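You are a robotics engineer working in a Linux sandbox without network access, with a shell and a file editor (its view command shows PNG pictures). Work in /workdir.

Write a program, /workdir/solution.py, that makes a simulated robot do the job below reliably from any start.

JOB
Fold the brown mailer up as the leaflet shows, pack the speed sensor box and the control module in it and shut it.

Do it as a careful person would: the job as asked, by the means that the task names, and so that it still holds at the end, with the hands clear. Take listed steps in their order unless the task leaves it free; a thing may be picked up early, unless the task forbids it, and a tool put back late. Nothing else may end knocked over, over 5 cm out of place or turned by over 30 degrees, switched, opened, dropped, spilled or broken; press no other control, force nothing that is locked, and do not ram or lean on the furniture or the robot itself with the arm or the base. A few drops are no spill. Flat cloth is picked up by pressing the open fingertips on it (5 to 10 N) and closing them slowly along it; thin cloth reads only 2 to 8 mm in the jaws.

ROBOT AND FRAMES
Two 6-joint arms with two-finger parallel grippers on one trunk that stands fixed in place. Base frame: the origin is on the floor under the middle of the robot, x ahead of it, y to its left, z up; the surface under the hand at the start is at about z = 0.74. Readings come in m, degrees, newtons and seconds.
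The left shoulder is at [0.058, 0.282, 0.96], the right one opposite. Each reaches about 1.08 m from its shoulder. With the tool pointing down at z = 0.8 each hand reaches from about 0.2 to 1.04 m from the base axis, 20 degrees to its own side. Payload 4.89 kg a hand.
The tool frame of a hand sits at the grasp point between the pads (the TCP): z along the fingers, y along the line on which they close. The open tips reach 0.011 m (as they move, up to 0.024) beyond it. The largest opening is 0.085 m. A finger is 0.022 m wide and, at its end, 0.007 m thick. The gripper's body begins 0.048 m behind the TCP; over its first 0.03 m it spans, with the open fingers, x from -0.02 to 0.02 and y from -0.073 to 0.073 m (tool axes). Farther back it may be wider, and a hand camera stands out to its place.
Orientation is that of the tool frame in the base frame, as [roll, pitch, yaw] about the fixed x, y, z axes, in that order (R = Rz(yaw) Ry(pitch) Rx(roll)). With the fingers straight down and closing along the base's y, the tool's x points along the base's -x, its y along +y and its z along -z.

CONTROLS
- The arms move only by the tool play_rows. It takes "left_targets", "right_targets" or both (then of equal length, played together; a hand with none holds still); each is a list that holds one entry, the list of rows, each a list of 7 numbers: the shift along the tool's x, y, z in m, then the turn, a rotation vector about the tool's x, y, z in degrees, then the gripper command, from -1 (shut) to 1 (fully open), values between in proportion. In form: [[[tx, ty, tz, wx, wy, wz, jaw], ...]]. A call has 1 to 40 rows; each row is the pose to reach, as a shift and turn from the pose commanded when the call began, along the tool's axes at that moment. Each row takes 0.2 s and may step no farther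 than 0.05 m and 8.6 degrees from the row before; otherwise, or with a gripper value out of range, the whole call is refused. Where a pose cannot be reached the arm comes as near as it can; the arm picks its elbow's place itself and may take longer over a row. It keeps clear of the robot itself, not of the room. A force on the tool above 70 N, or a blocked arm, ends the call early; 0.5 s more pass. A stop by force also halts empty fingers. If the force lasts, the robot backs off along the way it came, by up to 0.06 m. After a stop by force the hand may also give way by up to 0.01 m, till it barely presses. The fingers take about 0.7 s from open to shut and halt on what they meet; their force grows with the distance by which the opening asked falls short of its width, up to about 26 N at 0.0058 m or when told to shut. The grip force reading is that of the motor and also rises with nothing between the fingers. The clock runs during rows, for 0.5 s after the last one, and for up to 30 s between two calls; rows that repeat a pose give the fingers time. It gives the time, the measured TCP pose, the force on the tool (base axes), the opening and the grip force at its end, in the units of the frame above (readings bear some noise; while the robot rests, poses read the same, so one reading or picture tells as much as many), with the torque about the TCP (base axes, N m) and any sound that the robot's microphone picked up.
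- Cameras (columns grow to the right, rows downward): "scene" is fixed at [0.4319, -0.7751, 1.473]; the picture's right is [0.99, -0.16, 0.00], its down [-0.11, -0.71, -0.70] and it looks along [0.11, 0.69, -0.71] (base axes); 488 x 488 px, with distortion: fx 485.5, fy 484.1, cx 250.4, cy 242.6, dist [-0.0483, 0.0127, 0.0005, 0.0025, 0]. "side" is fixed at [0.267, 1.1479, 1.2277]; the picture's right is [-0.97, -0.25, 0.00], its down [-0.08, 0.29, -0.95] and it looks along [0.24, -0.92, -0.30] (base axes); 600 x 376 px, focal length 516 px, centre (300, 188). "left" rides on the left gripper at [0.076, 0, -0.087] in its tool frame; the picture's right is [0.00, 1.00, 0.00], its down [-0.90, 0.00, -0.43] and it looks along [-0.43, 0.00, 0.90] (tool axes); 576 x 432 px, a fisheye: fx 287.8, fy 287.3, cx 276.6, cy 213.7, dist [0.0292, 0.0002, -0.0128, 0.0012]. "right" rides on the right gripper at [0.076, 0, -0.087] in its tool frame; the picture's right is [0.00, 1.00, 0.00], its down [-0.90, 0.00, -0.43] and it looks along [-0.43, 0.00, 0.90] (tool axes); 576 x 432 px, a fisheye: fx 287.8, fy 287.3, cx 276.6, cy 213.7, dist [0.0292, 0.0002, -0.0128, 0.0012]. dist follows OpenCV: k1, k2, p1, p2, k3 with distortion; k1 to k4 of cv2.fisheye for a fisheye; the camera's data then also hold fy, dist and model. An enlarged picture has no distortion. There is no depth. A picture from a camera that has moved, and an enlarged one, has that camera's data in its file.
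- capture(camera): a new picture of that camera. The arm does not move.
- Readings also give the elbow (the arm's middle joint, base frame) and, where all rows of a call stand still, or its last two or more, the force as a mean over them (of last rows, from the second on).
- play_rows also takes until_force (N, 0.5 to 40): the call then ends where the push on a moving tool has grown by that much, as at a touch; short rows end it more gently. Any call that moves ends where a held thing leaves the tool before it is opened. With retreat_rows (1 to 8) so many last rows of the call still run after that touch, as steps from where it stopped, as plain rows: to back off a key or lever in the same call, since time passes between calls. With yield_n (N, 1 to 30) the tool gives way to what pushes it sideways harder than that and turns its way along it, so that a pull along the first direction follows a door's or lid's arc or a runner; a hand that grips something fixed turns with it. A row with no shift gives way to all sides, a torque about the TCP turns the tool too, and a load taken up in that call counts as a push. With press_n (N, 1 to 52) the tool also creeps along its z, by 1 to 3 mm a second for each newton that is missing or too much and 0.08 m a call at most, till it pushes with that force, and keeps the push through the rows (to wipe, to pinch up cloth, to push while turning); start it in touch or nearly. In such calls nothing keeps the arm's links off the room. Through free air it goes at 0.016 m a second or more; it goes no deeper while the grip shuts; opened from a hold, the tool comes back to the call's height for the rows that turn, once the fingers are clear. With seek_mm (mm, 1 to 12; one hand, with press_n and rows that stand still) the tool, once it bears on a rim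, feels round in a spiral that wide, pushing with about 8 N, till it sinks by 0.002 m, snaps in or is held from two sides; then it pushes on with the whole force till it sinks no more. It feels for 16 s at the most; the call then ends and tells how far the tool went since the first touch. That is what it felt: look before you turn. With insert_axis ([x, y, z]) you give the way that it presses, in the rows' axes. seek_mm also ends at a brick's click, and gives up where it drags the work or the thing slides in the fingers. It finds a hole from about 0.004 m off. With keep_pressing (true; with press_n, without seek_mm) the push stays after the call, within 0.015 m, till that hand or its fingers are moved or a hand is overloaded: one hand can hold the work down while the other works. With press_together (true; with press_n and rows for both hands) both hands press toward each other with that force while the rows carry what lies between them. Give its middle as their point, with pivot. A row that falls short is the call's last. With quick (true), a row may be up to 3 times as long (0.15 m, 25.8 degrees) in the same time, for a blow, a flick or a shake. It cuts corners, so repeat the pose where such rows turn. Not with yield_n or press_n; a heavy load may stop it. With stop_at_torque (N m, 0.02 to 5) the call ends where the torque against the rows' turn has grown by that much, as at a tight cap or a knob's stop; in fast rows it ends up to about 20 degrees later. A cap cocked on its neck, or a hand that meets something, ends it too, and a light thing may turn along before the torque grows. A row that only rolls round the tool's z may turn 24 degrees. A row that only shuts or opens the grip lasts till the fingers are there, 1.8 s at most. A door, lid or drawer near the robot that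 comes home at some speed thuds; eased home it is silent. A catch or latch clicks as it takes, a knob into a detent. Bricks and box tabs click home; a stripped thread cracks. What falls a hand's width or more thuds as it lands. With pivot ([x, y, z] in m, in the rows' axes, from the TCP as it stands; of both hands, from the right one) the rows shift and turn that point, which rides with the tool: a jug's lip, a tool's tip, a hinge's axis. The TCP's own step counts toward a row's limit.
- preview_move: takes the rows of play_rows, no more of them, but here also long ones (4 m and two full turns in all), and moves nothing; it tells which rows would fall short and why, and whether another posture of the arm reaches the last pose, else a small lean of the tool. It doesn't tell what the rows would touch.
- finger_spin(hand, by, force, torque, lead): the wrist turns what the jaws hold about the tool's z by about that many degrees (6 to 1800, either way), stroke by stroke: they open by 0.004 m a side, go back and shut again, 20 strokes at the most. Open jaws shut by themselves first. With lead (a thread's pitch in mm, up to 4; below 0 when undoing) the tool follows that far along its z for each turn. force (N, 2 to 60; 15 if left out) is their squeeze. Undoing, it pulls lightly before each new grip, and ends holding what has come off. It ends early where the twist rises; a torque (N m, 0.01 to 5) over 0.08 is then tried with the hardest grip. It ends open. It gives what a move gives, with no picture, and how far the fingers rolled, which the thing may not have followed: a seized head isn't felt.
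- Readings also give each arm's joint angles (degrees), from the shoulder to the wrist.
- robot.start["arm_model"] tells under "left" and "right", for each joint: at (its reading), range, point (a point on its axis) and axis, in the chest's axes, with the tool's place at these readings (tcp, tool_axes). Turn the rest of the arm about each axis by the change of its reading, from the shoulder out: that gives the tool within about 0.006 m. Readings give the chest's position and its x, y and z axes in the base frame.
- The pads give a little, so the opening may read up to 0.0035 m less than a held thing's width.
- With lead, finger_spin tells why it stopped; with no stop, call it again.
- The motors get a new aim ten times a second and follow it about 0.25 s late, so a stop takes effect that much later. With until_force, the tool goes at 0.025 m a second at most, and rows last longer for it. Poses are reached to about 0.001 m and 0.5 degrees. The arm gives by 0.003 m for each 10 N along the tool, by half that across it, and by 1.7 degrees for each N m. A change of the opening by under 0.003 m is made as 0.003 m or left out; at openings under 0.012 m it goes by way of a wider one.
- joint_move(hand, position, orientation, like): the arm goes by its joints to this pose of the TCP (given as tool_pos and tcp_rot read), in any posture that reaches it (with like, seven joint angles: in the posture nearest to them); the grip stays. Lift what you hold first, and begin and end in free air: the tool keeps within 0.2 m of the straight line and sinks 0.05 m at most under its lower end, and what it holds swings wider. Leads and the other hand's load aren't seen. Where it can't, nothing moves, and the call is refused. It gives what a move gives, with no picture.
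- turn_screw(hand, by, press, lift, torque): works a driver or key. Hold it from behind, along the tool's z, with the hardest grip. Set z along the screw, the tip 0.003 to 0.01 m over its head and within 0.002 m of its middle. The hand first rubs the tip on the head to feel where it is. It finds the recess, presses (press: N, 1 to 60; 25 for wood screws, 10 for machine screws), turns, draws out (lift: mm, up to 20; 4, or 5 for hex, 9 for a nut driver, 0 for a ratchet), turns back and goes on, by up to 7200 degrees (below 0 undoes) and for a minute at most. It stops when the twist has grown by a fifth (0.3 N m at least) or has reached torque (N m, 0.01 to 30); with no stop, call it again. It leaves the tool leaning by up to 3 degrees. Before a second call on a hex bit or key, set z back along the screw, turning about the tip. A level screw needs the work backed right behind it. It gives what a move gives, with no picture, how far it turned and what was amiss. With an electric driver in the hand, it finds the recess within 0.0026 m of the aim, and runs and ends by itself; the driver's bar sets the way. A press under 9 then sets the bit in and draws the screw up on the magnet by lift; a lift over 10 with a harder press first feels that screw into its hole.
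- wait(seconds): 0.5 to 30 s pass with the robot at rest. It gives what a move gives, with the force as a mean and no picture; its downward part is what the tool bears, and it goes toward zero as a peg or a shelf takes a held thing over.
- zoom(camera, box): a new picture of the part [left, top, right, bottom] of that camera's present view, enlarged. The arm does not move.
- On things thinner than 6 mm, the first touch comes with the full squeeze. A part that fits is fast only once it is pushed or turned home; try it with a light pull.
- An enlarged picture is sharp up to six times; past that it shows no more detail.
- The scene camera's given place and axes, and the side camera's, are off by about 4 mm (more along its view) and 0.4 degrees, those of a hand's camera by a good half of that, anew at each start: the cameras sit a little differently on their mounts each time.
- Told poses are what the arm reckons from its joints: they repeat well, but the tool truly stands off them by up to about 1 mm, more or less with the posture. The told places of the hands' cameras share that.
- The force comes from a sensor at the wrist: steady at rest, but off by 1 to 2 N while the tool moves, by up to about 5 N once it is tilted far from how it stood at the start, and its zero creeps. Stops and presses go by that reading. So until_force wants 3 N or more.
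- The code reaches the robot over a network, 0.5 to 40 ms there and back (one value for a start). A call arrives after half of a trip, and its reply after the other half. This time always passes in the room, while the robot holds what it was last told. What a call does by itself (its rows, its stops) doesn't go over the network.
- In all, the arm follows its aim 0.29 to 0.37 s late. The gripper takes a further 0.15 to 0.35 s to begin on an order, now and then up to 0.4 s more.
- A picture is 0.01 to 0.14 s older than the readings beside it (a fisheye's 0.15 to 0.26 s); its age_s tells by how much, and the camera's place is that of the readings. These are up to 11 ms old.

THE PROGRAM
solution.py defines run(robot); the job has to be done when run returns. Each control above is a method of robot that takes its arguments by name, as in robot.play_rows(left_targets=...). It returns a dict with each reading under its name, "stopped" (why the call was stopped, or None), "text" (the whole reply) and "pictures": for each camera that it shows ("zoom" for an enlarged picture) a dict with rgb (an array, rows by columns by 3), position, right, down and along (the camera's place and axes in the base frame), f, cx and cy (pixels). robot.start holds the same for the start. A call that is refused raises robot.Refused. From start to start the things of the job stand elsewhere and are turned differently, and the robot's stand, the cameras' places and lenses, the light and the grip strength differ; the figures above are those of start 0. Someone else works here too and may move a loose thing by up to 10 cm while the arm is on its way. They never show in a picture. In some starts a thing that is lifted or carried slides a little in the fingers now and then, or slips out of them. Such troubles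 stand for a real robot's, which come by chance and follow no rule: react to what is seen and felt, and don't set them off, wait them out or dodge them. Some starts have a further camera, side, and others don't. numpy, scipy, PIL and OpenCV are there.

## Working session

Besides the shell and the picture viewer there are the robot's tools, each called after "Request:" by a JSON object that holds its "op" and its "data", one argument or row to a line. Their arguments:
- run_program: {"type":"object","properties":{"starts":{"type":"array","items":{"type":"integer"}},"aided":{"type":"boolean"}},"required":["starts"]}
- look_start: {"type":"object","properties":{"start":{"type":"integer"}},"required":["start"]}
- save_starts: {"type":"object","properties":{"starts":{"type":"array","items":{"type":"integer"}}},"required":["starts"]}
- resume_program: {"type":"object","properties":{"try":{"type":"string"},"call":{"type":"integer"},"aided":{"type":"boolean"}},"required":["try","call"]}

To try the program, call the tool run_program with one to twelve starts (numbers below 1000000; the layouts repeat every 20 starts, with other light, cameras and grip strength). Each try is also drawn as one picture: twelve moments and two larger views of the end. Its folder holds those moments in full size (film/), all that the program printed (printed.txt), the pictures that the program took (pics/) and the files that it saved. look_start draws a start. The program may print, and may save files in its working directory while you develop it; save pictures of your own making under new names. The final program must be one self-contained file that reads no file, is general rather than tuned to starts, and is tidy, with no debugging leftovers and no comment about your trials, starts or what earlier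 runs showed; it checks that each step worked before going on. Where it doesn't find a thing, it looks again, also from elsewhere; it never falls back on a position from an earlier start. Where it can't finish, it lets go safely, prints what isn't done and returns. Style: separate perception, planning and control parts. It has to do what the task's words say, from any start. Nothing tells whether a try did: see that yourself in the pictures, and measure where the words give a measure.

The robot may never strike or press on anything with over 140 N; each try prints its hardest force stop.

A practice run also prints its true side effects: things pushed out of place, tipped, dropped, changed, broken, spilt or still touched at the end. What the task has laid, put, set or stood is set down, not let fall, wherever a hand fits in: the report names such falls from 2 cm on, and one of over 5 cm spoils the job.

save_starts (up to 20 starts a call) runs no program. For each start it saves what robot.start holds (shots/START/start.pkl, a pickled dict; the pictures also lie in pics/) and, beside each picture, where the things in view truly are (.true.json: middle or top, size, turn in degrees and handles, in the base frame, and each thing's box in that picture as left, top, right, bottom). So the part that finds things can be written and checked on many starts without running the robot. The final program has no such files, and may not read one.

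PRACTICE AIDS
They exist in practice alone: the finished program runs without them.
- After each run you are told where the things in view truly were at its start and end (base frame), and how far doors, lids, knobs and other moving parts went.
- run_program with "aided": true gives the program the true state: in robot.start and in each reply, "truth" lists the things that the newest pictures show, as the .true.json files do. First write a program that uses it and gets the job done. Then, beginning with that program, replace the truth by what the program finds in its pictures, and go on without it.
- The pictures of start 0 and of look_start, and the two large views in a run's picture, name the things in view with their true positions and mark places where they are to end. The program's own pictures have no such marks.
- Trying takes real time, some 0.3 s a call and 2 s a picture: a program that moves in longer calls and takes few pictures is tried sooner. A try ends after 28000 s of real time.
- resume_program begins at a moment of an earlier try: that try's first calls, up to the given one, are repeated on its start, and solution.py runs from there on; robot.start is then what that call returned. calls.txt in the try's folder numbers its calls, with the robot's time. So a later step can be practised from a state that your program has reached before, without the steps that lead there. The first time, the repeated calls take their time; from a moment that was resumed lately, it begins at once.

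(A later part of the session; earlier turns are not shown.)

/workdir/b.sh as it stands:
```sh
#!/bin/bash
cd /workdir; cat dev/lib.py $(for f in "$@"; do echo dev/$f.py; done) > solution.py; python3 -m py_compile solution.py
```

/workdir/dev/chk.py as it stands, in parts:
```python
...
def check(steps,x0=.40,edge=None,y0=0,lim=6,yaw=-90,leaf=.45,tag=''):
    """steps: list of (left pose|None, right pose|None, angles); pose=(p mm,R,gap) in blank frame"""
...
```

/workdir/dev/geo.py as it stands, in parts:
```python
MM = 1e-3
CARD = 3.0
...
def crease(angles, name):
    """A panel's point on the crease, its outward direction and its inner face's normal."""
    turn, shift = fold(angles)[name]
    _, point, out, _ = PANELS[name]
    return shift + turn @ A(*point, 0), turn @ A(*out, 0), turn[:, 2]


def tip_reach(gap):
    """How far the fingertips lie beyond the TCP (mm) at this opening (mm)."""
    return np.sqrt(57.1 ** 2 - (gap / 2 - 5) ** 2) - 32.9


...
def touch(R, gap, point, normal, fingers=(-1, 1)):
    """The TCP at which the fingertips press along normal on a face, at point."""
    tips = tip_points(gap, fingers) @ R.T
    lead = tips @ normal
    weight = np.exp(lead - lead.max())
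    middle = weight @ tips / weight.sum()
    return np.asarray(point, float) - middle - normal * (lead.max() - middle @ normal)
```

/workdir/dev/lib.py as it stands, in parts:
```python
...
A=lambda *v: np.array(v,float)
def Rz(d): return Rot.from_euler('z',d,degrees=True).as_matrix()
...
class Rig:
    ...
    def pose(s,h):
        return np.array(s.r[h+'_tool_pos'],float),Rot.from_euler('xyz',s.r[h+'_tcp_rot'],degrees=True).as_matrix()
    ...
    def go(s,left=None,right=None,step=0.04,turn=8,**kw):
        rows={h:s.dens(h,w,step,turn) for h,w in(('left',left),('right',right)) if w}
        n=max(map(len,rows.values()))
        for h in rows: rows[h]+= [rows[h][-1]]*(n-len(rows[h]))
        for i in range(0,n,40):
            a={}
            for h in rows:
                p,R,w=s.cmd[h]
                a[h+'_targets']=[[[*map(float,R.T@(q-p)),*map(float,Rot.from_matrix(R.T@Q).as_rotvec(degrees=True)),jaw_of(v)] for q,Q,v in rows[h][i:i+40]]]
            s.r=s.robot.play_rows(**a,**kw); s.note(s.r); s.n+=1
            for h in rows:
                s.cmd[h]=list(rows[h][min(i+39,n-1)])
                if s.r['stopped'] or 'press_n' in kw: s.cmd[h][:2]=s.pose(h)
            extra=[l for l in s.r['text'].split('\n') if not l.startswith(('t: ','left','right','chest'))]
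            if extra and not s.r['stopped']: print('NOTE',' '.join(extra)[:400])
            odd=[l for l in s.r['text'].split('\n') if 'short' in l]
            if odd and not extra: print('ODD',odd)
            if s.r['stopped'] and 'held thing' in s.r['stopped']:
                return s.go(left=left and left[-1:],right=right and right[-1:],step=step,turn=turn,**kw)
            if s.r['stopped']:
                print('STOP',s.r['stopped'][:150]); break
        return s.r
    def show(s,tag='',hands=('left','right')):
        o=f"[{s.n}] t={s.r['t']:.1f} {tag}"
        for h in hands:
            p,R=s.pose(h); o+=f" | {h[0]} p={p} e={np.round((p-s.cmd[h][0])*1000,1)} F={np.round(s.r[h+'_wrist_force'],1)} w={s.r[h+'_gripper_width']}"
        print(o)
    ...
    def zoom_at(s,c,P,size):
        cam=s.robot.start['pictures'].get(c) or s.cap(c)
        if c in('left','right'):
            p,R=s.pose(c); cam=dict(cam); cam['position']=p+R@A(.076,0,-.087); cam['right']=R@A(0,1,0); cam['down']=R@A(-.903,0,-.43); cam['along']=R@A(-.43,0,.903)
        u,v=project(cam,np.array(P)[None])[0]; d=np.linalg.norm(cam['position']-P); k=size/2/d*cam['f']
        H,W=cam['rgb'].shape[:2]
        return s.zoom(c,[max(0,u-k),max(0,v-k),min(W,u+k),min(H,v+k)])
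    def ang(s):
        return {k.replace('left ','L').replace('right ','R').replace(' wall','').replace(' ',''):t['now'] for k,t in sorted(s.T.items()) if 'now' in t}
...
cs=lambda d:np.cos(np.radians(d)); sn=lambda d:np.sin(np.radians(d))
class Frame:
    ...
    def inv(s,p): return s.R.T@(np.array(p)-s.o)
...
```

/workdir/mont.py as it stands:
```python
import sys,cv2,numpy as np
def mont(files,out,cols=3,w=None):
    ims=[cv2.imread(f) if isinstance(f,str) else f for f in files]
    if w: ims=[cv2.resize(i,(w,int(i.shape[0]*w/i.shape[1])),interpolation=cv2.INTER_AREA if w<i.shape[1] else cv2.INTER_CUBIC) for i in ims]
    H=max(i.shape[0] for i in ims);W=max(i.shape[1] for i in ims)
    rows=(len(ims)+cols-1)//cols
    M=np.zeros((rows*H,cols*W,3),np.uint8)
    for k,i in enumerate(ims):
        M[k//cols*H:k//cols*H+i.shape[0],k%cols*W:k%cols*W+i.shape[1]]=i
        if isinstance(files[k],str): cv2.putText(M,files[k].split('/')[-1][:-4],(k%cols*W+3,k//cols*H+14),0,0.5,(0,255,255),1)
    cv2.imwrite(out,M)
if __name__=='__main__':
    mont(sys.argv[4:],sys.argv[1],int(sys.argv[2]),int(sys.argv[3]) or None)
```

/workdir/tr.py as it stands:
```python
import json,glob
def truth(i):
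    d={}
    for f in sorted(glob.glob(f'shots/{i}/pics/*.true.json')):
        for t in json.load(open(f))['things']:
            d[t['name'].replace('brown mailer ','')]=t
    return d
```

Request:
{"op": "resume_program", "data": {
  "try": "015_start0",
  "call": 61,
  "aided": true
}}

```text
start 0: the program ran to its end; ended at 105 s after 9 calls; force stops 0; side effects: none; picture: runs/016_start0/film.png
truly, at the start (base frame, m): brown mailer middle [0.51, 0.011, 0.741], turned -92.0 degrees; speed sensor box middle [0.476, 0.281, 0.749], turned -130.0 degrees; brown mailer inside top [0.514, 0.01, 0.743], turned -92.0 degrees; control module middle [0.516, -0.385, 0.749], turned 117.0 degrees; brown mailer left inner wall middle [0.517, 0.195, 0.741], turned to -0.0 degrees (shut 90.0, open 0.0); brown mailer left wall top middle [0.516, 0.162, 0.741], turned to -0.0 degrees (shut 90.0, open 0.0); brown mailer left back ear middle [0.594, 0.115, 0.741], turned to 0.0 degrees (shut 90.0, open 0.0); brown mailer left outer wall middle [0.515, 0.129, 0.741], turned to -0.0 degrees (shut 90.0, open 0.0); brown mailer left lid wing middle [0.675, 0.103, 0.741], turned to 0.0 degrees (shut 90.0, open 0.0); brown mailer left front ear middle [0.434, 0.121, 0.741], turned to -0.0 degrees (shut 90.0, open 0.0); brown mailer right inner wall middle [0.502, -0.174, 0.741], turned to -0.0 degrees (shut 90.0, open 0.0); brown mailer back wall middle [0.591, 0.007, 0.741], turned to -0.0 degrees (shut 90.0, open 0.0); brown mailer lid middle [0.671, 0.004, 0.741], turned to -0.0 degrees (shut 90.0, open 0.0); brown mailer right wall top middle [0.504, -0.141, 0.741], turned to -0.0 degrees (shut 90.0, open 0.0); brown mailer tuck flap middle [0.747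, 0.001, 0.741], turned to -0.0 degrees (shut 90.0, open 0.0); brown mailer right back ear middle [0.585, -0.1, 0.741], turned to 0.0 degrees (shut 90.0, open 0.0)
truly, at the end (base frame, m): brown mailer middle [0.419, 0.006, 0.742], turned -84.0 degrees; speed sensor box middle [0.476, 0.281, 0.749], turned -130.0 degrees; brown mailer inside top [0.423, 0.007, 0.743], turned -84.0 degrees; control module middle [0.516, -0.385, 0.749], turned 117.0 degrees; brown mailer left front ear middle [0.344, 0.103, 0.77], turned to -32.3 degrees (shut 90.0, open 0.0); brown mailer left wall top middle [0.403, 0.157, 0.742], turned to 0.0 degrees (shut 90.0, open 0.0); brown mailer left inner wall middle [0.4, 0.19, 0.742], turned to -0.0 degrees (shut 90.0, open 0.0); brown mailer left outer wall middle [0.406, 0.124, 0.742], turned to 0.4 degrees (shut 90.0, open 0.0); brown mailer left back ear middle [0.487, 0.122, 0.742], turned to 0.4 degrees (shut 90.0, open 0.0); brown mailer front wall middle [0.367, 0.001, 0.771], turned to 88.5 degrees (shut 90.0, open 0.0); brown mailer back wall middle [0.5, 0.015, 0.742], turned to 0.0 degrees (shut 90.0, open 0.0); brown mailer left lid wing middle [0.569, 0.122, 0.742], turned to 0.0 degrees (shut 90.0, open 0.0); brown mailer right front ear middle [0.366, -0.104, 0.77], turned to -32.3 degrees (shut 90.0, open 0.0); brown mailer lid middle [0.579, 0.023, 0.742], turned to -0.1 degrees (shut 90.0, open 0.0); brown mailer right outer wall middle [0.431, -0.112, 0.742], turned to 0.5 degrees (shut 90.0, open 0.0); brown mailer right back ear middle [0.51, -0.092, 0.742], turned to 0.1 degrees (shut 90.0, open 0.0)
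truly, parts that move: brown mailer left inner wall turns from 90 (shut) to 0 (open) degrees: -0 at the start, -0 to -0 on the way, -0 at the end; brown mailer left wall top turns from 90 (shut) to 0 (open) degrees: -0 at the start, -0 to -0 on the way, 0 at the end; brown mailer left back ear turns from 90 (shut) to 0 (open) degrees: 0 at the start, 0 to 0.4 on the way, 0.4 at the end; brown mailer left outer wall turns from 90 (shut) to 0 (open) degrees: -0 at the start, -0 to 0.4 on the way, 0.4 at the end; brown mailer left lid wing turns from 90 (shut) to 0 (open) degrees: 0 at the start, 0 to 0 on the way, 0 at the end; brown mailer left front ear turns from 90 (shut) to 0 (open) degrees: -0 at the start, -67 to -0 on the way, -32.3 at the end; brown mailer right inner wall turns from 90 (shut) to 0 (open) degrees: -0 at the start, -0 to -0 on the way, 0 at the end; brown mailer back wall turns from 90 (shut) to 0 (open) degrees: -0 at the start, -0 to 0.1 on the way, 0 at the end
{'back': 0.0, 'front': 88.5, 'Lbackear': 0.4, 'Lfrontear': -32.3, 'Linner': -0.0, 'Llidwing': 0.0, 'Louter': 0.4, 'Lwalltop': 0.0, 'lid': -0.1, 'Rbackear': 0.1, 'Rfrontear': -32.3, 'Rinner': 0.0, 'Router': 0.5, 'Rwalltop': 0.0}
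{'back': 0.0, 'front': 88.5, 'Lbackear': 0.4, 'Lfrontear': -32.3, 'Linner': -0.0, 'Llidwing': 0.0, 'Louter': 0.4, 'Lwalltop': 0.0, 'lid': -0.1, 'Rbackear': 0.1, 'Rfrontear': -32.3, 'Rinner': 0.0, 'Router': 0.5, 'Rwalltop': 0.0}
{'back': 0.0, 'front': 88.5, 'Lbackear': 0.4, 'Lfrontear': -32.3, 'Linner': -0.0, 'Llidwing': 0.0, 'Louter': 0.4, 'Lwalltop': 0.0, 'lid': -0.1, 'Rbackear': 0.1, 'Rfrontear': -32.3, 'Rinner': 0.0, 'Router': 0.5, 'Rwalltop': 0.0}
```

```bash
cd /workdir; python3 mont.py v/a.png 3 480 $(ls runs/016_start0/pics/*zoom*.png | tail -3) runs/015_start0/film/09* runs/015_start0/film/08* runs/015_start0/film/10*
```

```text
(no output)
```

View /workdir/v/a.png

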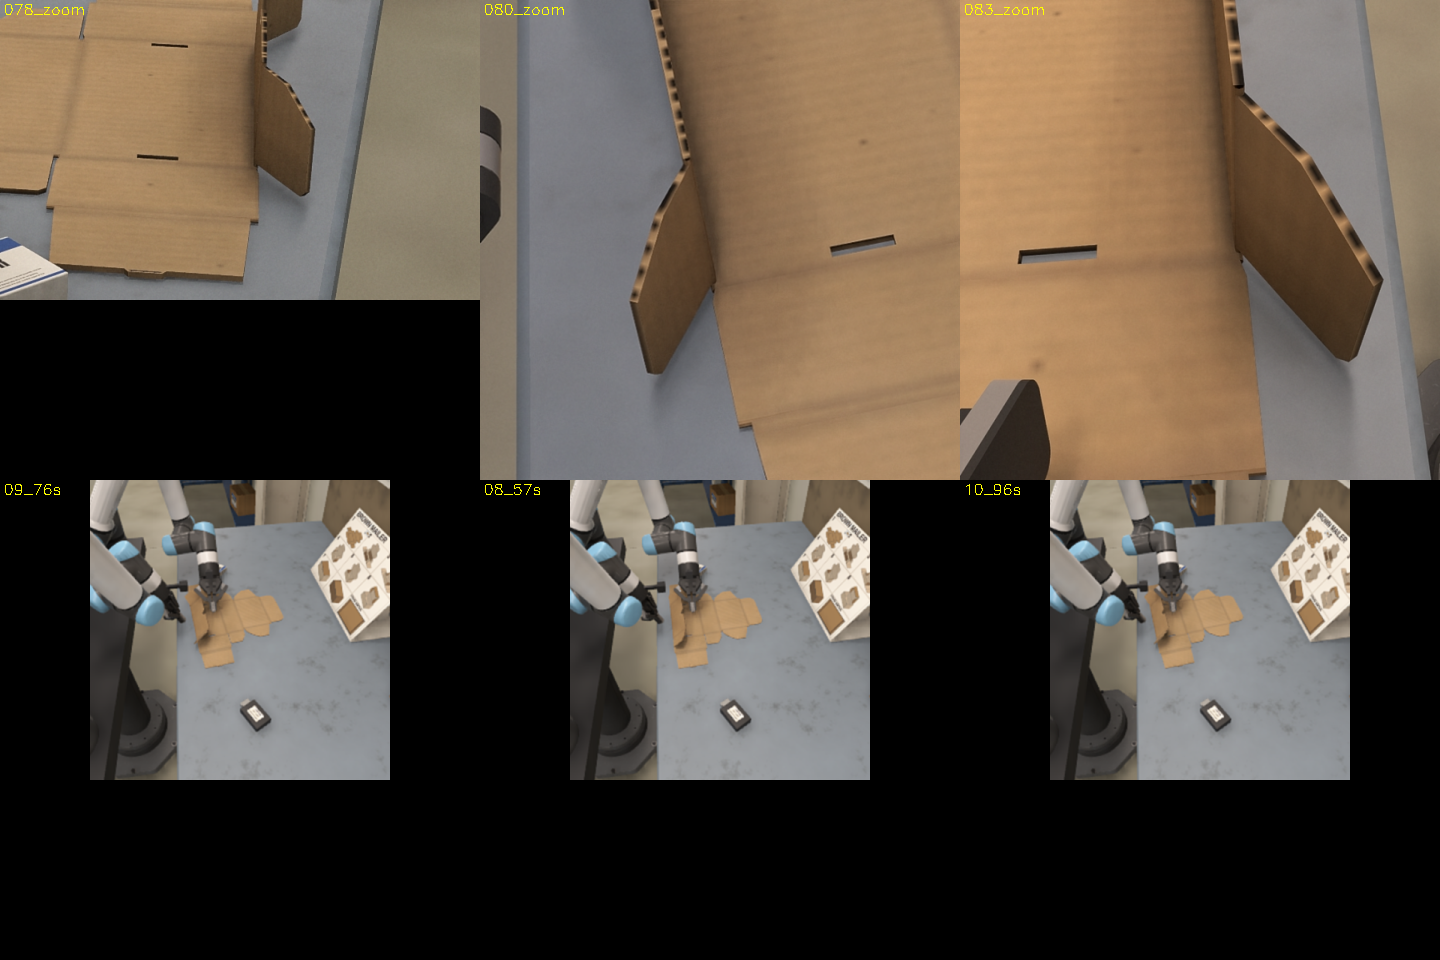

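```bash
cd /workdir
python3 - <<'EOF'
from tr import truth
print([truth(i)['brown mailer']['foot_top_z'][0] for i in range(20)])
print([tuple(truth(i)['brown mailer']['size']) for i in range(20)][:20:3])
EOF
cat > dev/plan.py <<'EOF'


UP = A(0, 0, 1)


def attitude(lean_u, lean_v, camera):
    """Tool axes of a hand that points down, its camera toward this azimuth, its body leaning by these degrees."""
    return Rot.from_rotvec([-lean_v, lean_u, 0], degrees=True).as_matrix() @ Rz(camera) @ np.diag([1., -1, -1])


def shifted(pose, du=0, dv=0, dz=0):
    return pose[0] + A(du, dv, dz), pose[1], pose[2]


def mirror(pose, su=1, sv=1):
    flip = A(su, sv, 1)
    return pose[0] * flip, flip[:, None] * pose[1] * A(1, su * sv, 1), pose[2]


def steps(start, end, size):
    return np.linspace(start, end, int(abs(end - start) / size) + 2)


def pressing(u, v, R, gap=0, z=CARD):
    return touch(R, gap, A(u, v, z), -UP), R, gap


def hold_on_flap():
    return pressing(-144, -18, attitude(-45, 0, 0), 45)


def hold_on_base(u=-45, v=28):
    return pressing(u, v, attitude(-30, -10, -90))


def pry(name, length, along, camera, angle, squeeze=4.0):
    """Shut, upright fingers whose back bears on the free edge of a flap that is raised to this angle."""
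    point, out, _ = crease({}, name)
    side = A(abs(out[1]), abs(out[0]), 0)
    reach = (length - squeeze) * cs(angle) + 7
    tip = point + along * side + reach * out + UP * (length * sn(angle) - CARD / 2)
    return tip + UP * tip_reach(0), attitude(0, 0, camera), 0


def shove(name, length, u, R, angle, radius=None, lap=20):
    """Shut, leaning fingers that hold a wall at this angle: by its edge while it is low, then by its face."""
    point, out, normal = crease({name: angle}, name)
    face = point + A(u, 0, 0) - normal * CARD / 2
    if R[:, 2] @ normal < 0:
        lead = np.sign(R[:, 0] @ normal)
        return face + length * out - R @ A(11 * lead, 0, tip_reach(0) - lap), R, 0
    return touch(R, 0, face + (radius or length - lap) * out, normal), R, 0


def back_path(last):
    R = attitude(0, 25, -90)
    angles = steps(6, last, 3)
    radii = np.interp(angles, [65, 100, 106, 118], [190, 170, 150, 50])
    fine = np.interp(steps(0, len(angles) - 1, 0.5), np.arange(len(angles)), angles)
    return [(shove('back', 213.5, -40, R, a, np.interp(a, [65, 100, 106, 118], [190, 170, 150, 50]), 23.5), a) for a in fine]


def front_path(last):
    R = attitude(0, -25, 90)
    return [(shove('front', 59.5, 35, R, a, None, 12), a) for a in steps(0, last, 4)]
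EOF
cat > dev/t1.py <<'EOF'
from chk import *
exec(open('/workdir/dev/plan.py').read())
for x0 in(.345,.44,.545):
    check([(hold_on_flap(),pry('back',213.5,-40,180,a,0),{'back':a}) for a in range(0,45,10)],x0,tag='pry')
    eb=lambda a:-np.interp(a,[118,160],[0,67])
    check([(hold_on_flap(),p,{'back':a,'Rbackear':eb(a),'Lbackear':eb(a)}) for p,a in back_path(162)[::3]],x0,tag='back')
    check([(hold_on_base(),p,{'back':88,'front':a,'Rfrontear':eb(a),'Lfrontear':eb(a),'Rbackear':-32,'Lbackear':-32}) for p,a in front_path(162)],x0,tag='front')
EOF
cd dev; time python3 t1.py
```

```text
[0.74, 0.74, 0.74, 0.74, 0.74, 0.74, 0.74, 0.74, 0.74, 0.74, 0.74, 0.74, 0.74, 0.74, 0.74, 0.74, 0.74, 0.74, 0.74, 0.74]
[(0.176, 0.103, 0.003), (0.176, 0.103, 0.003), (0.176, 0.103, 0.003), (0.176, 0.103, 0.003), (0.176, 0.103, 0.003), (0.176, 0.103, 0.003), (0.176, 0.103, 0.003)]
pry x0 0.345 l.fback+|Louter:6@0 l.fback-|Louter:6@0 l.pad+|Louter:1@0 l.pad+|Ltop:2@0 l.pad+|table:4@0 l.pad-|Louter:1@0 l.pad-|Ltop:2@0 r.fback-|tuck:4@0 r.pad+|table:0@0 r.pad-|tuck:-0@4
   joints left [ -8.  27. 159. 178.  46.  79.] [ -8.  27. 159. 178.  46.  79.]
back x0 0.345 l.fback+|Louter:6@0 l.fback-|Louter:6@0 l.pad+|Louter:1@0 l.pad+|Ltop:2@0 l.pad+|table:4@0 l.pad-|Louter:1@0 l.pad-|Ltop:2@0 r.fback+|lid:6@23 r.fback+|tuck:4@0 r.fback-|lid:6@23 r.fback-|tuck:4@0 r.knuckle+|tuck:4@16 r.knuckle-|tuck:4@16 r.pad+|back:0@34 r.pad+|lid:1@23 r.pad+|table:-6@0 r.pad+|tuck:0@14 r.pad-|back:0@34 r.pad-|lid:1@23 r.pad-|tuck:0@14
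   joints left [ -8.  27. 159. 178.  46.  79.] [ -8.  27. 159. 178.  46.  79.]
front x0 0.345 l.block|Lwing:-1@0 l.block|lid:-0@0 l.body|Lwing:2@0 l.coupler+|back:6@0 l.coupler-|r.coupler-:4@41 l.fback+|base:3@0 l.link+|back:5@0 l.link-|back:6@0 l.pad+|back:5@0 l.pad+|base:0@0 l.pad+|table:3@0 l.pad-|back:6@0 l.pad-|base:4@0 r.block|beam:-20@0 r.fback+|front:4@16 r.fback-|front:4@16 r.link+|beam:-10@3 r.pad+|front:0@16 r.pad-|front:0@16
   joints right [ 47.  19. 136. 174. 108. 225.] [ 61.  29. 142. 184. 112. 239.]
pry x0 0.44 l.fback+|Louter:6@0 l.fback-|Louter:6@0 l.pad+|Louter:1@0 l.pad+|Ltop:2@0 l.pad+|table:4@0 l.pad-|Louter:1@0 l.pad-|Ltop:2@0 r.fback-|tuck:4@0 r.pad+|table:0@0 r.pad-|tuck:-0@4
back x0 0.44 l.fback+|Louter:6@0 l.fback-|Louter:6@0 l.pad+|Louter:1@0 l.pad+|Ltop:2@0 l.pad+|table:4@0 l.pad-|Louter:1@0 l.pad-|Ltop:2@0 r.fback+|lid:6@23 r.fback+|tuck:4@0 r.fback-|lid:6@23 r.fback-|tuck:4@0 r.knuckle+|tuck:4@16 r.knuckle-|tuck:4@16 r.pad+|back:0@34 r.pad+|lid:1@23 r.pad+|table:-6@0 r.pad+|tuck:0@14 r.pad-|back:0@34 r.pad-|lid:1@23 r.pad-|tuck:0@14
front x0 0.44 l.block|Lwing:-1@0 l.block|lid:-0@0 l.body|Lwing:2@0 l.coupler+|back:6@0 l.coupler-|r.coupler-:4@41 l.fback+|base:3@0 l.link+|back:5@0 l.link-|back:6@0 l.pad+|back:5@0 l.pad+|base:0@0 l.pad+|table:3@0 l.pad-|back:6@0 l.pad-|base:4@0 r.fback+|front:4@16 r.fback-|front:4@16 r.pad+|front:0@16 r.pad-|front:0@16
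   joints right [ 39.  23. 129. 175. 105. 216.] [ 50.  32. 138. 186. 109. 227.]
pry x0 0.545 l.fback+|Louter:6@0 l.fback-|Louter:6@0 l.pad+|Louter:1@0 l.pad+|Ltop:2@0 l.pad+|table:4@0 l.pad-|Louter:1@0 l.pad-|Ltop:2@0 r.fback-|tuck:4@0 r.pad+|table:0@0 r.pad-|tuck:-0@4
back x0 0.545 l.fback+|Louter:6@0 l.fback-|Louter:6@0 l.pad+|Louter:1@0 l.pad+|Ltop:2@0 l.pad+|table:4@0 l.pad-|Louter:1@0 l.pad-|Ltop:2@0 r.fback+|lid:6@23 r.fback+|tuck:4@0 r.fback-|lid:6@23 r.fback-|tuck:4@0 r.knuckle+|tuck:4@16 r.knuckle-|tuck:4@16 r.pad+|back:0@34 r.pad+|lid:1@23 r.pad+|table:-6@0 r.pad+|tuck:0@14 r.pad-|back:0@34 r.pad-|lid:1@23 r.pad-|tuck:0@14 right IK:-52@0
   joints right [20. 43. -6. 49. 79. 19.] [27. 89. 73. 99. 81. 25.]
front x0 0.545 l.block|Lwing:-1@0 l.block|lid:-0@0 l.body|Lwing:2@0 l.coupler+|back:6@0 l.coupler-|r.coupler-:4@41 l.fback+|base:3@0 l.link+|back:5@0 l.link-|back:6@0 l.pad+|back:5@0 l.pad+|base:0@0 l.pad+|table:3@0 l.pad-|back:6@0 l.pad-|base:4@0 r.fback+|front:4@16 r.fback-|front:4@16 r.pad+|front:0@16 r.pad-|front:0@16
   joints right [ 32.  28. 117. 173. 103. 209.] [ 39.  35. 130. 184. 106. 217.]
real	0m10.378s
user	0m10.274s
sys	0m0.208s
```

```bash
cd /workdir; python3 - <<'EOF'
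s=open('dev/plan.py').read()
i=s.index('def back_path')
s=s[:i]+'''def back_path(last):
    angles = np.r_[steps(8, 106, 4), steps(107, 118, 1), steps(121, last, 3)]
    radii = np.interp(angles, [80, 100, 106, 118], [190, 170, 150, 50])
    leans = np.interp(angles, [20, 80], [5, 25])
    return [(shove('back', 212, -40, attitude(0, lean, -90), a, r, 22), a) for a, r, lean in zip(angles, radii, leans)]


def front_path(last):
    angles = steps(0, last, 4)
    leans = np.interp(angles, [20, 60], [15, 25])
    lengths = np.interp(angles, [20, 45], [57.5, 59.5])
    return [(shove('front', length, 40, attitude(0, -lean, 90), a, 49, 11), a) for a, lean, length in zip(angles, leans, lengths)]
'''
s=s.replace("def hold_on_base(u=-45, v=28):\n    return pressing(u, v, attitude(-30, -10, -90))","def hold_on_base(u=-45, v=28):\n    return pressing(u, v, attitude(-30, -14, -90))")
open('dev/plan.py','w').write(s)
s=open('dev/lib.py').read()
s=s.replace("    def show(s,","""    def fly(s,left=None,right=None,z=1.0):
        ways={}
        for h,goal in(('left',left),('right',right)):
            if goal is None: continue
            p,R,w=s.cmd[h]; a,b=triple(R,h),triple(goal[1],h); top=max(z,goal[0][2])
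            p1=A(p[0],p[1],max(p[2],top)); p2=A(goal[0][0],goal[0][1],top)
            n=int(max(np.linalg.norm(p2-p1)/.04,np.linalg.norm(b-a)/7.5))+1
            ways[h]=[(p1,)]+[(p1+(p2-p1)*k/n,attitude(*(a+(b-a)*k/n)),goal[2]) for k in range(1,n+1)]+[goal]
        return s.go(**ways,step=.045,turn=8.4)
    def show(s,""")
s=s.replace("            extra=[","""            for h in rows:
                e=np.linalg.norm(s.pose(h)[0]-s.cmd[h][0]); f=np.linalg.norm(s.r[h+'_wrist_force'])
                if e>.004+f/2000: print('SHORT',h,round(e*1000,1),round(f,1),s.r['text'][-200:].replace('\\n',' ')); s.cmd[h][:2]=s.pose(h)
            extra=[""")
s+='''
def triple(R,h):
    up=-R[:,2]; k=np.hypot(up[0],up[1]); lean=up[:2]/max(k,1e-9)*np.degrees(np.arctan2(k,up[2]))
    x=Rot.from_rotvec([lean[1],-lean[0],0],degrees=True).apply(R[:,0]); az=np.degrees(np.arctan2(x[1],x[0]))
    lo=-45 if h=='left' else 45
    return A(*lean,(az-lo)%360+lo)
'''
open('dev/lib.py','w').write(s)
EOF
cat > dev/x.py <<'EOF'


def W(M, pose):
    p, R, gap = pose
    return (M(*(np.asarray(p, float) * MM)), M.R @ R, gap * MM)
class X(Rig):
    def mv(s,step=30,**k):
        kw={a:b for a,b in k.items() if a not in('left','right')}
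        return s.go(**{h:[W(s.M,q) for q in k[h]] for h in('left','right') if h in k},step=step*MM,**kw)
    def fl(s,z=160,**k): return s.fly(**{h:W(s.M,q) for h,q in k.items()},z=.74+z*MM)
    def here(s,h):
        p,R,w=s.cmd[h]; return s.M.inv(p)/MM,s.M.R.T@R,w/MM
    def F(s,h): return np.round(s.M.R.T@s.r[h+'_wrist_force'],1)
    def hold(s,h,H,z=160,depth=11):
        s.fl(z=z,**{h:shifted(H,dz=50)}); s.mv(**{h:[shifted(H,dz=6)]},step=15); s.mv(**{h:[shifted(H,dz=-depth)]},step=3); print('hold',h,s.F(h))
    def unhold(s,h):
        H=s.here(h); s.mv(**{h:[shifted(H,dz=16)]},step=4); s.mv(**{h:[shifted(H,dz=80)]})
    def peek(s,tag='',h=None,names=None,at=(0,0,30),size=300,cams=('side',)):
        s.T={k:v for k,v in s.T.items() if k=='brown mailer'}
        for c in cams: s.zoom_at(c,s.M(*(A(*at)*MM)),size*MM)
        a=s.ang(); m=s.T.get('brown mailer',{})
        print(tag,s.F(h) if h else '',' '.join(f'{k}={v}' for k,v in a.items() if (abs(v)>1 if names is None else k in names)),'|',m.get('centre'),m.get('yaw'),m.get('tilt'))
    def refit(s):
        m=s.T['brown mailer']; s.M=Frame([m['centre'][0],m['centre'][1],.74],m['yaw'])
EOF
cat > dev/e8.py <<'EOF'
def run(robot):
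    g=X(robot); g.M=Frame([.411,.009,.74],-91)
    g.unhold('left'); g.hold('left',hold_on_flap())
    P=lambda a,sq=4: pry('back',213.5,-40,180,a,sq)
    g.fl(right=shifted(P(0,-8),dz=30)); g.mv(right=[shifted(P(0,-8),dz=5)],step=12); g.mv(right=[shifted(P(0,-8),dz=-1)],step=2); print(g.F('right'))
    g.mv(right=[shifted(P(0),dz=-1)],step=2); print(g.F('right'))
    g.mv(right=[shifted(P(a),dz=-1) for a in steps(0,3,.5)]); g.peek('3','right',at=(0,150,30),size=400)
    g.mv(right=[shifted(P(a),dz=-1) for a in steps(3,15,1)]); g.peek('15','right',at=(0,150,30),size=400)
    g.mv(right=[shifted(P(a),dz=-1) for a in steps(15,42,2)]); g.peek('42','right',at=(0,150,30),size=400)
    g.mv(right=[P(a,-a*0) for a in steps(42,25,4)]+[shifted(P(25),dv=40)]); g.peek('rel','right',at=(0,150,30),size=400)
    path=back_path(160); q=path[0][0]
    g.fl(right=shifted(q,dv=25),z=120)
    for lo,hi in((0,40),(40,90),(90,118),(118,140),(140,161)):
        g.mv(right=[p for p,a in path if lo<a<=hi],step=15); g.peek(hi,'right',cams=('side','scene'),size=400)
    g.mv(right=[p for p,a in path[::-1] if a>=118]); q=g.here('right'); g.mv(right=[(q[0]+A(0,70,0),attitude(0,25,-90),0)]);
    g.peek('end','right',cams=('side','scene'),size=400)
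EOF
cd dev; python3 t1.py | sed 's/ [lr].\(pad\|fback\)[+-]|[A-Za-z]*:-\?[0-9]@[0-9]*//g'; cd ..; ./b.sh geo plan x e8
```

```text
pry x0 0.345
   joints left [ -8.  27. 159. 178.  46.  79.] [ -8.  27. 159. 178.  46.  79.]
back x0 0.345
   joints left [ -8.  27. 159. 178.  46.  79.] [ -8.  27. 159. 178.  46.  79.]
front x0 0.345 l.block|Lwing:-1@0 l.block|lid:1@0 l.coupler-|r.coupler-:-2@41 r.block|beam:-4@0 r.link+|beam:2@2
   joints right [ 47.  18. 137. 170. 102. 224.] [ 57.  25. 142. 180. 111. 235.]
pry x0 0.44
back x0 0.44
front x0 0.44 l.block|Lwing:-1@0 l.block|lid:1@0 l.coupler-|r.coupler-:-2@41
   joints right [ 38.  22. 129. 170. 100. 215.] [ 46.  29. 136. 178. 108. 224.]
pry x0 0.545
back x0 0.545
front x0 0.545 l.block|Lwing:-1@0 l.block|lid:1@0 l.coupler-|r.coupler-:-2@41
   joints right [ 31.  27. 118. 167.  99. 209.] [ 37.  34. 127. 175. 105. 215.]
```

Request:
{"op": "resume_program", "data": {
  "try": "013_start0",
  "call": 3,
  "aided": true
}}

```text
start 0: the program ran to its end; ended at 63 s after 53 calls; force stops 0; side effects: wj mailer left side is still touched; picture: runs/017_start0/film.png
truly, at the start (base frame, m): brown mailer middle [0.51, 0.011, 0.741], turned -92.0 degrees; speed sensor box middle [0.476, 0.281, 0.749], turned -130.0 degrees; brown mailer inside top [0.514, 0.01, 0.743], turned -92.0 degrees; control module middle [0.516, -0.385, 0.749], turned 117.0 degrees; brown mailer left inner wall middle [0.517, 0.195, 0.741], turned to -0.0 degrees (shut 90.0, open 0.0); brown mailer left wall top middle [0.516, 0.162, 0.741], turned to -0.0 degrees (shut 90.0, open 0.0); brown mailer left back ear middle [0.594, 0.115, 0.741], turned to 0.0 degrees (shut 90.0, open 0.0); brown mailer left outer wall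 middle [0.515, 0.129, 0.741], turned to -0.0 degrees (shut 90.0, open 0.0); brown mailer left lid wing middle [0.675, 0.103, 0.741], turned to 0.0 degrees (shut 90.0, open 0.0); brown mailer left front ear middle [0.434, 0.121, 0.741], turned to -0.0 degrees (shut 90.0, open 0.0); brown mailer right inner wall middle [0.502, -0.174, 0.741], turned to -0.0 degrees (shut 90.0, open 0.0); brown mailer back wall middle [0.591, 0.007, 0.741], turned to -0.0 degrees (shut 90.0, open 0.0); brown mailer lid middle [0.671, 0.004, 0.741], turned to -0.0 degrees (shut 90.0, open 0.0); brown mailer right wall top middle [0.504, -0.141, 0.741], turned to -0.0 degrees (shut 90.0, open 0.0); brown mailer tuck flap middle [0.747, 0.001, 0.741], turned to -0.0 degrees (shut 90.0, open 0.0); brown mailer right back ear middle [0.585, -0.1, 0.741], turned to 0.0 degrees (shut 90.0, open 0.0)
truly, at the end (base frame, m): brown mailer middle [0.411, 0.009, 0.742], turned -91.0 degrees; speed sensor box middle [0.476, 0.281, 0.749], turned -130.0 degrees; brown mailer inside top [0.415, 0.009, 0.743], turned -91.0 degrees; control module middle [0.516, -0.385, 0.749], turned 117.0 degrees; brown mailer left wall top middle [0.415, 0.161, 0.741], turned to 1.4 degrees (shut 90.0, open 0.0); brown mailer left outer wall middle [0.414, 0.128, 0.741], turned to -0.1 degrees (shut 90.0, open 0.0); brown mailer left inner wall middle [0.415, 0.193, 0.742], turned to 0.0 degrees (shut 90.0, open 0.0); brown mailer left front ear middle [0.333, 0.119, 0.742], turned to 0.2 degrees (shut 90.0, open 0.0); brown mailer back wall middle [0.492, 0.007, 0.742], turned to -0.1 degrees (shut 90.0, open 0.0); brown mailer lid middle [0.572, 0.005, 0.742], turned to 0.5 degrees (shut 90.0, open 0.0); brown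 mailer left lid wing middle [0.575, 0.104, 0.742], turned to 0.0 degrees (shut 90.0, open 0.0); brown mailer left back ear middle [0.494, 0.115, 0.742], turned to 0.0 degrees (shut 90.0, open 0.0); brown mailer tuck flap middle [0.648, 0.003, 0.743], turned to 1.0 degrees (shut 90.0, open 0.0); brown mailer right lid wing middle [0.57, -0.094, 0.742], turned to 0.0 degrees (shut 90.0, open 0.0); brown mailer front wall middle [0.33, 0.011, 0.742], turned to 0.0 degrees (shut 90.0, open 0.0); brown mailer right back ear middle [0.488, -0.1, 0.742], turned to 0.0 degrees (shut 90.0, open 0.0)
truly, parts that move: brown mailer left inner wall turns from 90 (shut) to 0 (open) degrees: -0 at the start, -0 to -0 on the way, 0 at the end; brown mailer left wall top turns from 90 (shut) to 0 (open) degrees: -0 at the start, -0 to 1.4 on the way, 1.4 at the end; brown mailer left back ear turns from 90 (shut) to 0 (open) degrees: 0 at the start, 0 to 0.1 on the way, 0 at the end; brown mailer left outer wall turns from 90 (shut) to 0 (open) degrees: -0 at the start, -0.1 to -0 on the way, -0.1 at the end; brown mailer left lid wing turns from 90 (shut) to 0 (open) degrees: 0 at the start, 0 to 0 on the way, 0 at the end; brown mailer left front ear turns from 90 (shut) to 0 (open) degrees: -0 at the start, -0 to 0.2 on the way, 0.2 at the end; brown mailer right inner wall turns from 90 (shut) to 0 (open) degrees: -0 at the start, -0 to -0 on the way, 0 at the end; brown mailer back wall turns from 90 (shut) to 0 (open) degrees: -0 at the start, -0.1 to 8.2 on the way, -0.1 at the end
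hold left [ 0.3 -6.  51.1]
[ 0.1 -0.1  0.4]
[0.3 5.9 0.4]
3 [-0.6  4.2 -0.3] back=1.6 Lwalltop=1.3 lid=1.9 | [0.411, 0.009, 0.742] -91.0 0
15 [ 0.   3.3 -0.4] back=8.2 Lwalltop=1.3 lid=8.6 tuckflap=3.1 | [0.411, 0.009, 0.742] -91.0 0
42 [ 0.1  0.4 -0.6] Lwalltop=1.3 | [0.411, 0.009, 0.742] -91.0 0
rel [-0.2 -0.7 -0.1] Lwalltop=1.3 | [0.411, 0.009, 0.742] -91.0 0
40 [0.2 0.5 0.4] Lwalltop=1.3 | [0.411, 0.009, 0.742] -91.0 0
90 [1.  0.9 0.3] Lwalltop=1.3 | [0.411, 0.009, 0.742] -91.0 0
118 [0.9 0.  1. ] Lwalltop=1.3 | [0.411, 0.009, 0.742] -91.0 0
140 [0.6 1.2 0.5] Lwalltop=1.4 | [0.411, 0.009, 0.742] -91.0 0
161 [0.5 0.9 1.2] Lwalltop=1.4 | [0.411, 0.009, 0.742] -91.0 0
end [1.4 0.7 0.4] Lwalltop=1.4 | [0.411, 0.009, 0.742] -91.0 0
```

```bash
cd /workdir; python3 mont.py v/a.png 4 380 $(ls runs/017_start0/pics/*zoom*.png | tail -16)
```

```text
(no output)
```

```bash
cd /workdir; python3 - <<'EOF'
s=open('dev/plan.py').read()
s=s.replace("UP * (length * sn(angle) - CARD / 2)","UP * ((length - squeeze) * sn(angle) - CARD / 2 - angle / 20)")
open('dev/plan.py','w').write(s)
EOF
cat >> dev/x.py <<'EOF'
    def real(s,h): return s.M.inv(s.pose(h)[0])/MM
    def pry(s,h,name,L,along,cam,top,sq,log=(),at=(0,0,30),cams=('side',)):
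        P=lambda a,q: pry(name,L,along,cam,a,q); out=crease({},name)[1]
        s.fl(**{h:shifted(P(0,-8),dz=30)}); s.mv(**{h:[shifted(P(0,-8),dz=5)]},step=12); s.mv(**{h:[shifted(P(0,-8),dz=-3)]},step=2)
        dz=(s.real(h)-P(0,-8)[0])[2]; f=s.F(h)
        s.mv(**{h:[shifted(P(0,-8),dz=dz+.2),shifted(P(0,4),dz=dz+.2)]},step=2)
        de=(s.real(h)-P(0,0)[0])@out; print('probe',round(dz,1),f,round(de,1),s.F(h))
        Q=lambda a: shifted(P(a,sq),*(de*out+UP*(dz+.2)))
        s.mv(**{h:[Q(0)]})
        pa=0
        for b in(*log,top):
            s.mv(**{h:[Q(a) for a in steps(pa,b,4/L*57.3)[1:]]}); pa=b; s.peek(b,h,at=at,size=400,cams=cams)
        s.mv(**{h:[shifted(Q(top),*(out*k+UP*-k*.6)) for k in(10,20,30,45,60)]}); s.peek('rel',h,at=at,size=400,cams=cams)
EOF
cat > dev/e8.py <<'EOF'
def run(robot):
    g=X(robot); g.M=Frame([.411,.009,.74],-91)
    g.unhold('left'); g.hold('left',hold_on_flap(),depth=9)
    g.pry('right','back',213.5,-40,180,38,4.5,(15,25),at=(0,150,30))
    if g.ang()['back']<3: return
    path=back_path(160); q=path[0][0]
    g.fl(right=shifted(q,dv=25),z=120)
    for lo,hi in((0,40),(40,90),(90,118),(118,140),(140,161)):
        g.mv(right=[p for p,a in path if lo<a<=hi],step=15); g.peek(hi,'right',cams=('side','scene'),size=400)
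    g.mv(right=[p for p,a in path[::-1] if a>=118]); q=g.here('right'); g.mv(right=[(q[0]+A(0,70,0),attitude(0,25,-90),0)]);
    g.peek('end','right',cams=('side','scene'),size=400)
EOF
./b.sh geo plan x e8
```

```text
(no output)
```

Request:
{"op": "resume_program", "data": {
  "try": "013_start0",
  "call": 3,
  "aided": true
}}

```text
start 0: the program ran to its end; ended at 40 s after 22 calls; force stops 0; side effects: wj mailer left side is still touched; picture: runs/018_start0/film.png
truly, at the start (base frame, m): brown mailer middle [0.51, 0.011, 0.741], turned -92.0 degrees; speed sensor box middle [0.476, 0.281, 0.749], turned -130.0 degrees; brown mailer inside top [0.514, 0.01, 0.743], turned -92.0 degrees; control module middle [0.516, -0.385, 0.749], turned 117.0 degrees; brown mailer left inner wall middle [0.517, 0.195, 0.741], turned to -0.0 degrees (shut 90.0, open 0.0); brown mailer left wall top middle [0.516, 0.162, 0.741], turned to -0.0 degrees (shut 90.0, open 0.0); brown mailer left back ear middle [0.594, 0.115, 0.741], turned to 0.0 degrees (shut 90.0, open 0.0); brown mailer left outer wall middle [0.515, 0.129, 0.741], turned to -0.0 degrees (shut 90.0, open 0.0); brown mailer left lid wing middle [0.675, 0.103, 0.741], turned to 0.0 degrees (shut 90.0, open 0.0); brown mailer left front ear middle [0.434, 0.121, 0.741], turned to -0.0 degrees (shut 90.0, open 0.0); brown mailer right inner wall middle [0.502, -0.174, 0.741], turned to -0.0 degrees (shut 90.0, open 0.0); brown mailer back wall middle [0.591, 0.007, 0.741], turned to -0.0 degrees (shut 90.0, open 0.0); brown mailer lid middle [0.671, 0.004, 0.741], turned to -0.0 degrees (shut 90.0, open 0.0); brown mailer right wall top middle [0.504, -0.141, 0.741], turned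 to -0.0 degrees (shut 90.0, open 0.0); brown mailer tuck flap middle [0.747, 0.001, 0.741], turned to -0.0 degrees (shut 90.0, open 0.0); brown mailer right back ear middle [0.585, -0.1, 0.741], turned to 0.0 degrees (shut 90.0, open 0.0)
truly, at the end (base frame, m): brown mailer middle [0.411, 0.009, 0.742], turned -91.0 degrees; speed sensor box middle [0.476, 0.281, 0.749], turned -130.0 degrees; brown mailer inside top [0.415, 0.009, 0.743], turned -91.0 degrees; control module middle [0.516, -0.385, 0.749], turned 117.0 degrees; brown mailer left wall top middle [0.415, 0.161, 0.741], turned to 1.1 degrees (shut 90.0, open 0.0); brown mailer left inner wall middle [0.415, 0.193, 0.742], turned to 0.0 degrees (shut 90.0, open 0.0); brown mailer left outer wall middle [0.414, 0.128, 0.741], turned to -0.1 degrees (shut 90.0, open 0.0); brown mailer left front ear middle [0.333, 0.119, 0.742], turned to 0.0 degrees (shut 90.0, open 0.0); brown mailer left back ear middle [0.493, 0.114, 0.742], turned to 0.1 degrees (shut 90.0, open 0.0); brown mailer tuck flap middle [0.648, 0.003, 0.742], turned to 0.0 degrees (shut 90.0, open 0.0); brown mailer front wall middle [0.33, 0.011, 0.742], turned to 0.0 degrees (shut 90.0, open 0.0); brown mailer lid middle [0.572, 0.005, 0.742], turned to 0.0 degrees (shut 90.0, open 0.0); brown mailer left lid wing middle [0.575, 0.104, 0.742], turned to 0.0 degrees (shut 90.0, open 0.0); brown mailer back wall middle [0.492, 0.007, 0.742], turned to -0.1 degrees (shut 90.0, open 0.0); brown mailer right lid wing middle [0.57, -0.094, 0.742], turned to 0.0 degrees (shut 90.0, open 0.0); brown mailer right front ear middle [0.328, -0.096, 0.742], turned to 0.0 degrees (shut 90.0, open 0.0)
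truly, parts that move: brown mailer left inner wall turns from 90 (shut) to 0 (open) degrees: -0 at the start, -0 to -0 on the way, 0 at the end; brown mailer left wall top turns from 90 (shut) to 0 (open) degrees: -0 at the start, -0 to 1.1 on the way, 1.1 at the end; brown mailer left back ear turns from 90 (shut) to 0 (open) degrees: 0 at the start, 0 to 0.1 on the way, 0.1 at the end; brown mailer left outer wall turns from 90 (shut) to 0 (open) degrees: -0 at the start, -0.1 to -0 on the way, -0.1 at the end; brown mailer left lid wing turns from 90 (shut) to 0 (open) degrees: 0 at the start, 0 to 0 on the way, 0 at the end; brown mailer left front ear turns from 90 (shut) to 0 (open) degrees: -0 at the start, -0 to -0 on the way, 0 at the end; brown mailer right inner wall turns from 90 (shut) to 0 (open) degrees: -0 at the start, -0 to -0 on the way, 0 at the end; brown mailer back wall turns from 90 (shut) to 0 (open) degrees: -0 at the start, -0.1 to -0 on the way, -0.1 at the end
hold left [ 0.6 -4.8 44.1]
probe -0.1 [-0.5 -1.3  3.9] -3.6 [-0.   0.6  3.4]
15 [ 0.2  0.  -0.9] Lwalltop=1.1 | [0.411, 0.009, 0.742] -91.0 0
25 [-0.4 -0.2 -0.8] Lwalltop=1.1 | [0.411, 0.009, 0.742] -91.0 0
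38 [ 0.  -0.2 -0.4] Lwalltop=1.1 | [0.411, 0.009, 0.742] -91.0 0
rel [ 0.  -0.6  0.2] Lwalltop=1.1 | [0.411, 0.009, 0.742] -91.0 0
```

```bash
cd /workdir; python3 mont.py v/a.png 4 380 $(ls runs/018_start0/pics/*zoom*.png | tail -12)
```

```text
(no output)
```

```bash
cd /workdir; tail -22 runs/018_start0/calls.txt | head -14 | tr '\n' ';'; cat > dev/e9.py <<'EOF'
def run(robot):
    g=X(robot); g.M=Frame([.411,.009,.74],-91); h='right'
    P=lambda a,q: pry('back',213.5,-40,180,a,q)
    def rd(t):
        a=g.real(h)-P(0,0)[0]; f=g.F(h); g.r=robot.wait(seconds=1); print(t,a.round(1),f,(g.real(h)-P(0,0)[0]).round(1),g.F(h),g.r['right_gripper_width'])
    rd('start')
    for z in(3,1,0,-1,-2,-3,-4,-2,-1,0,1,2,-1):
        g.mv(right=[shifted(P(0,-8),dz=z)],step=2); rd(z)
    for q in(-2,0,2,4,5):
        g.mv(right=[shifted(P(0,q),dz=-1)],step=2); rd(q)
    g.zoom_at('right',g.M(-.04,.265,0),.05)
EOF
./b.sh geo plan x e9
```

```text
4 9.0 s play_rows;5 10.2 s play_rows;6 14.5 s play_rows;7 15.7 s play_rows;8 18.0 s play_rows;9 22.2 s play_rows;10 23.4 s play_rows;11 24.9 s play_rows;12 27.1 s play_rows;13 28.0 s play_rows;14 31.4 s play_rows;15 31.4 s capture;16 31.4 s zoom;17 34.1 s play_rows;
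```

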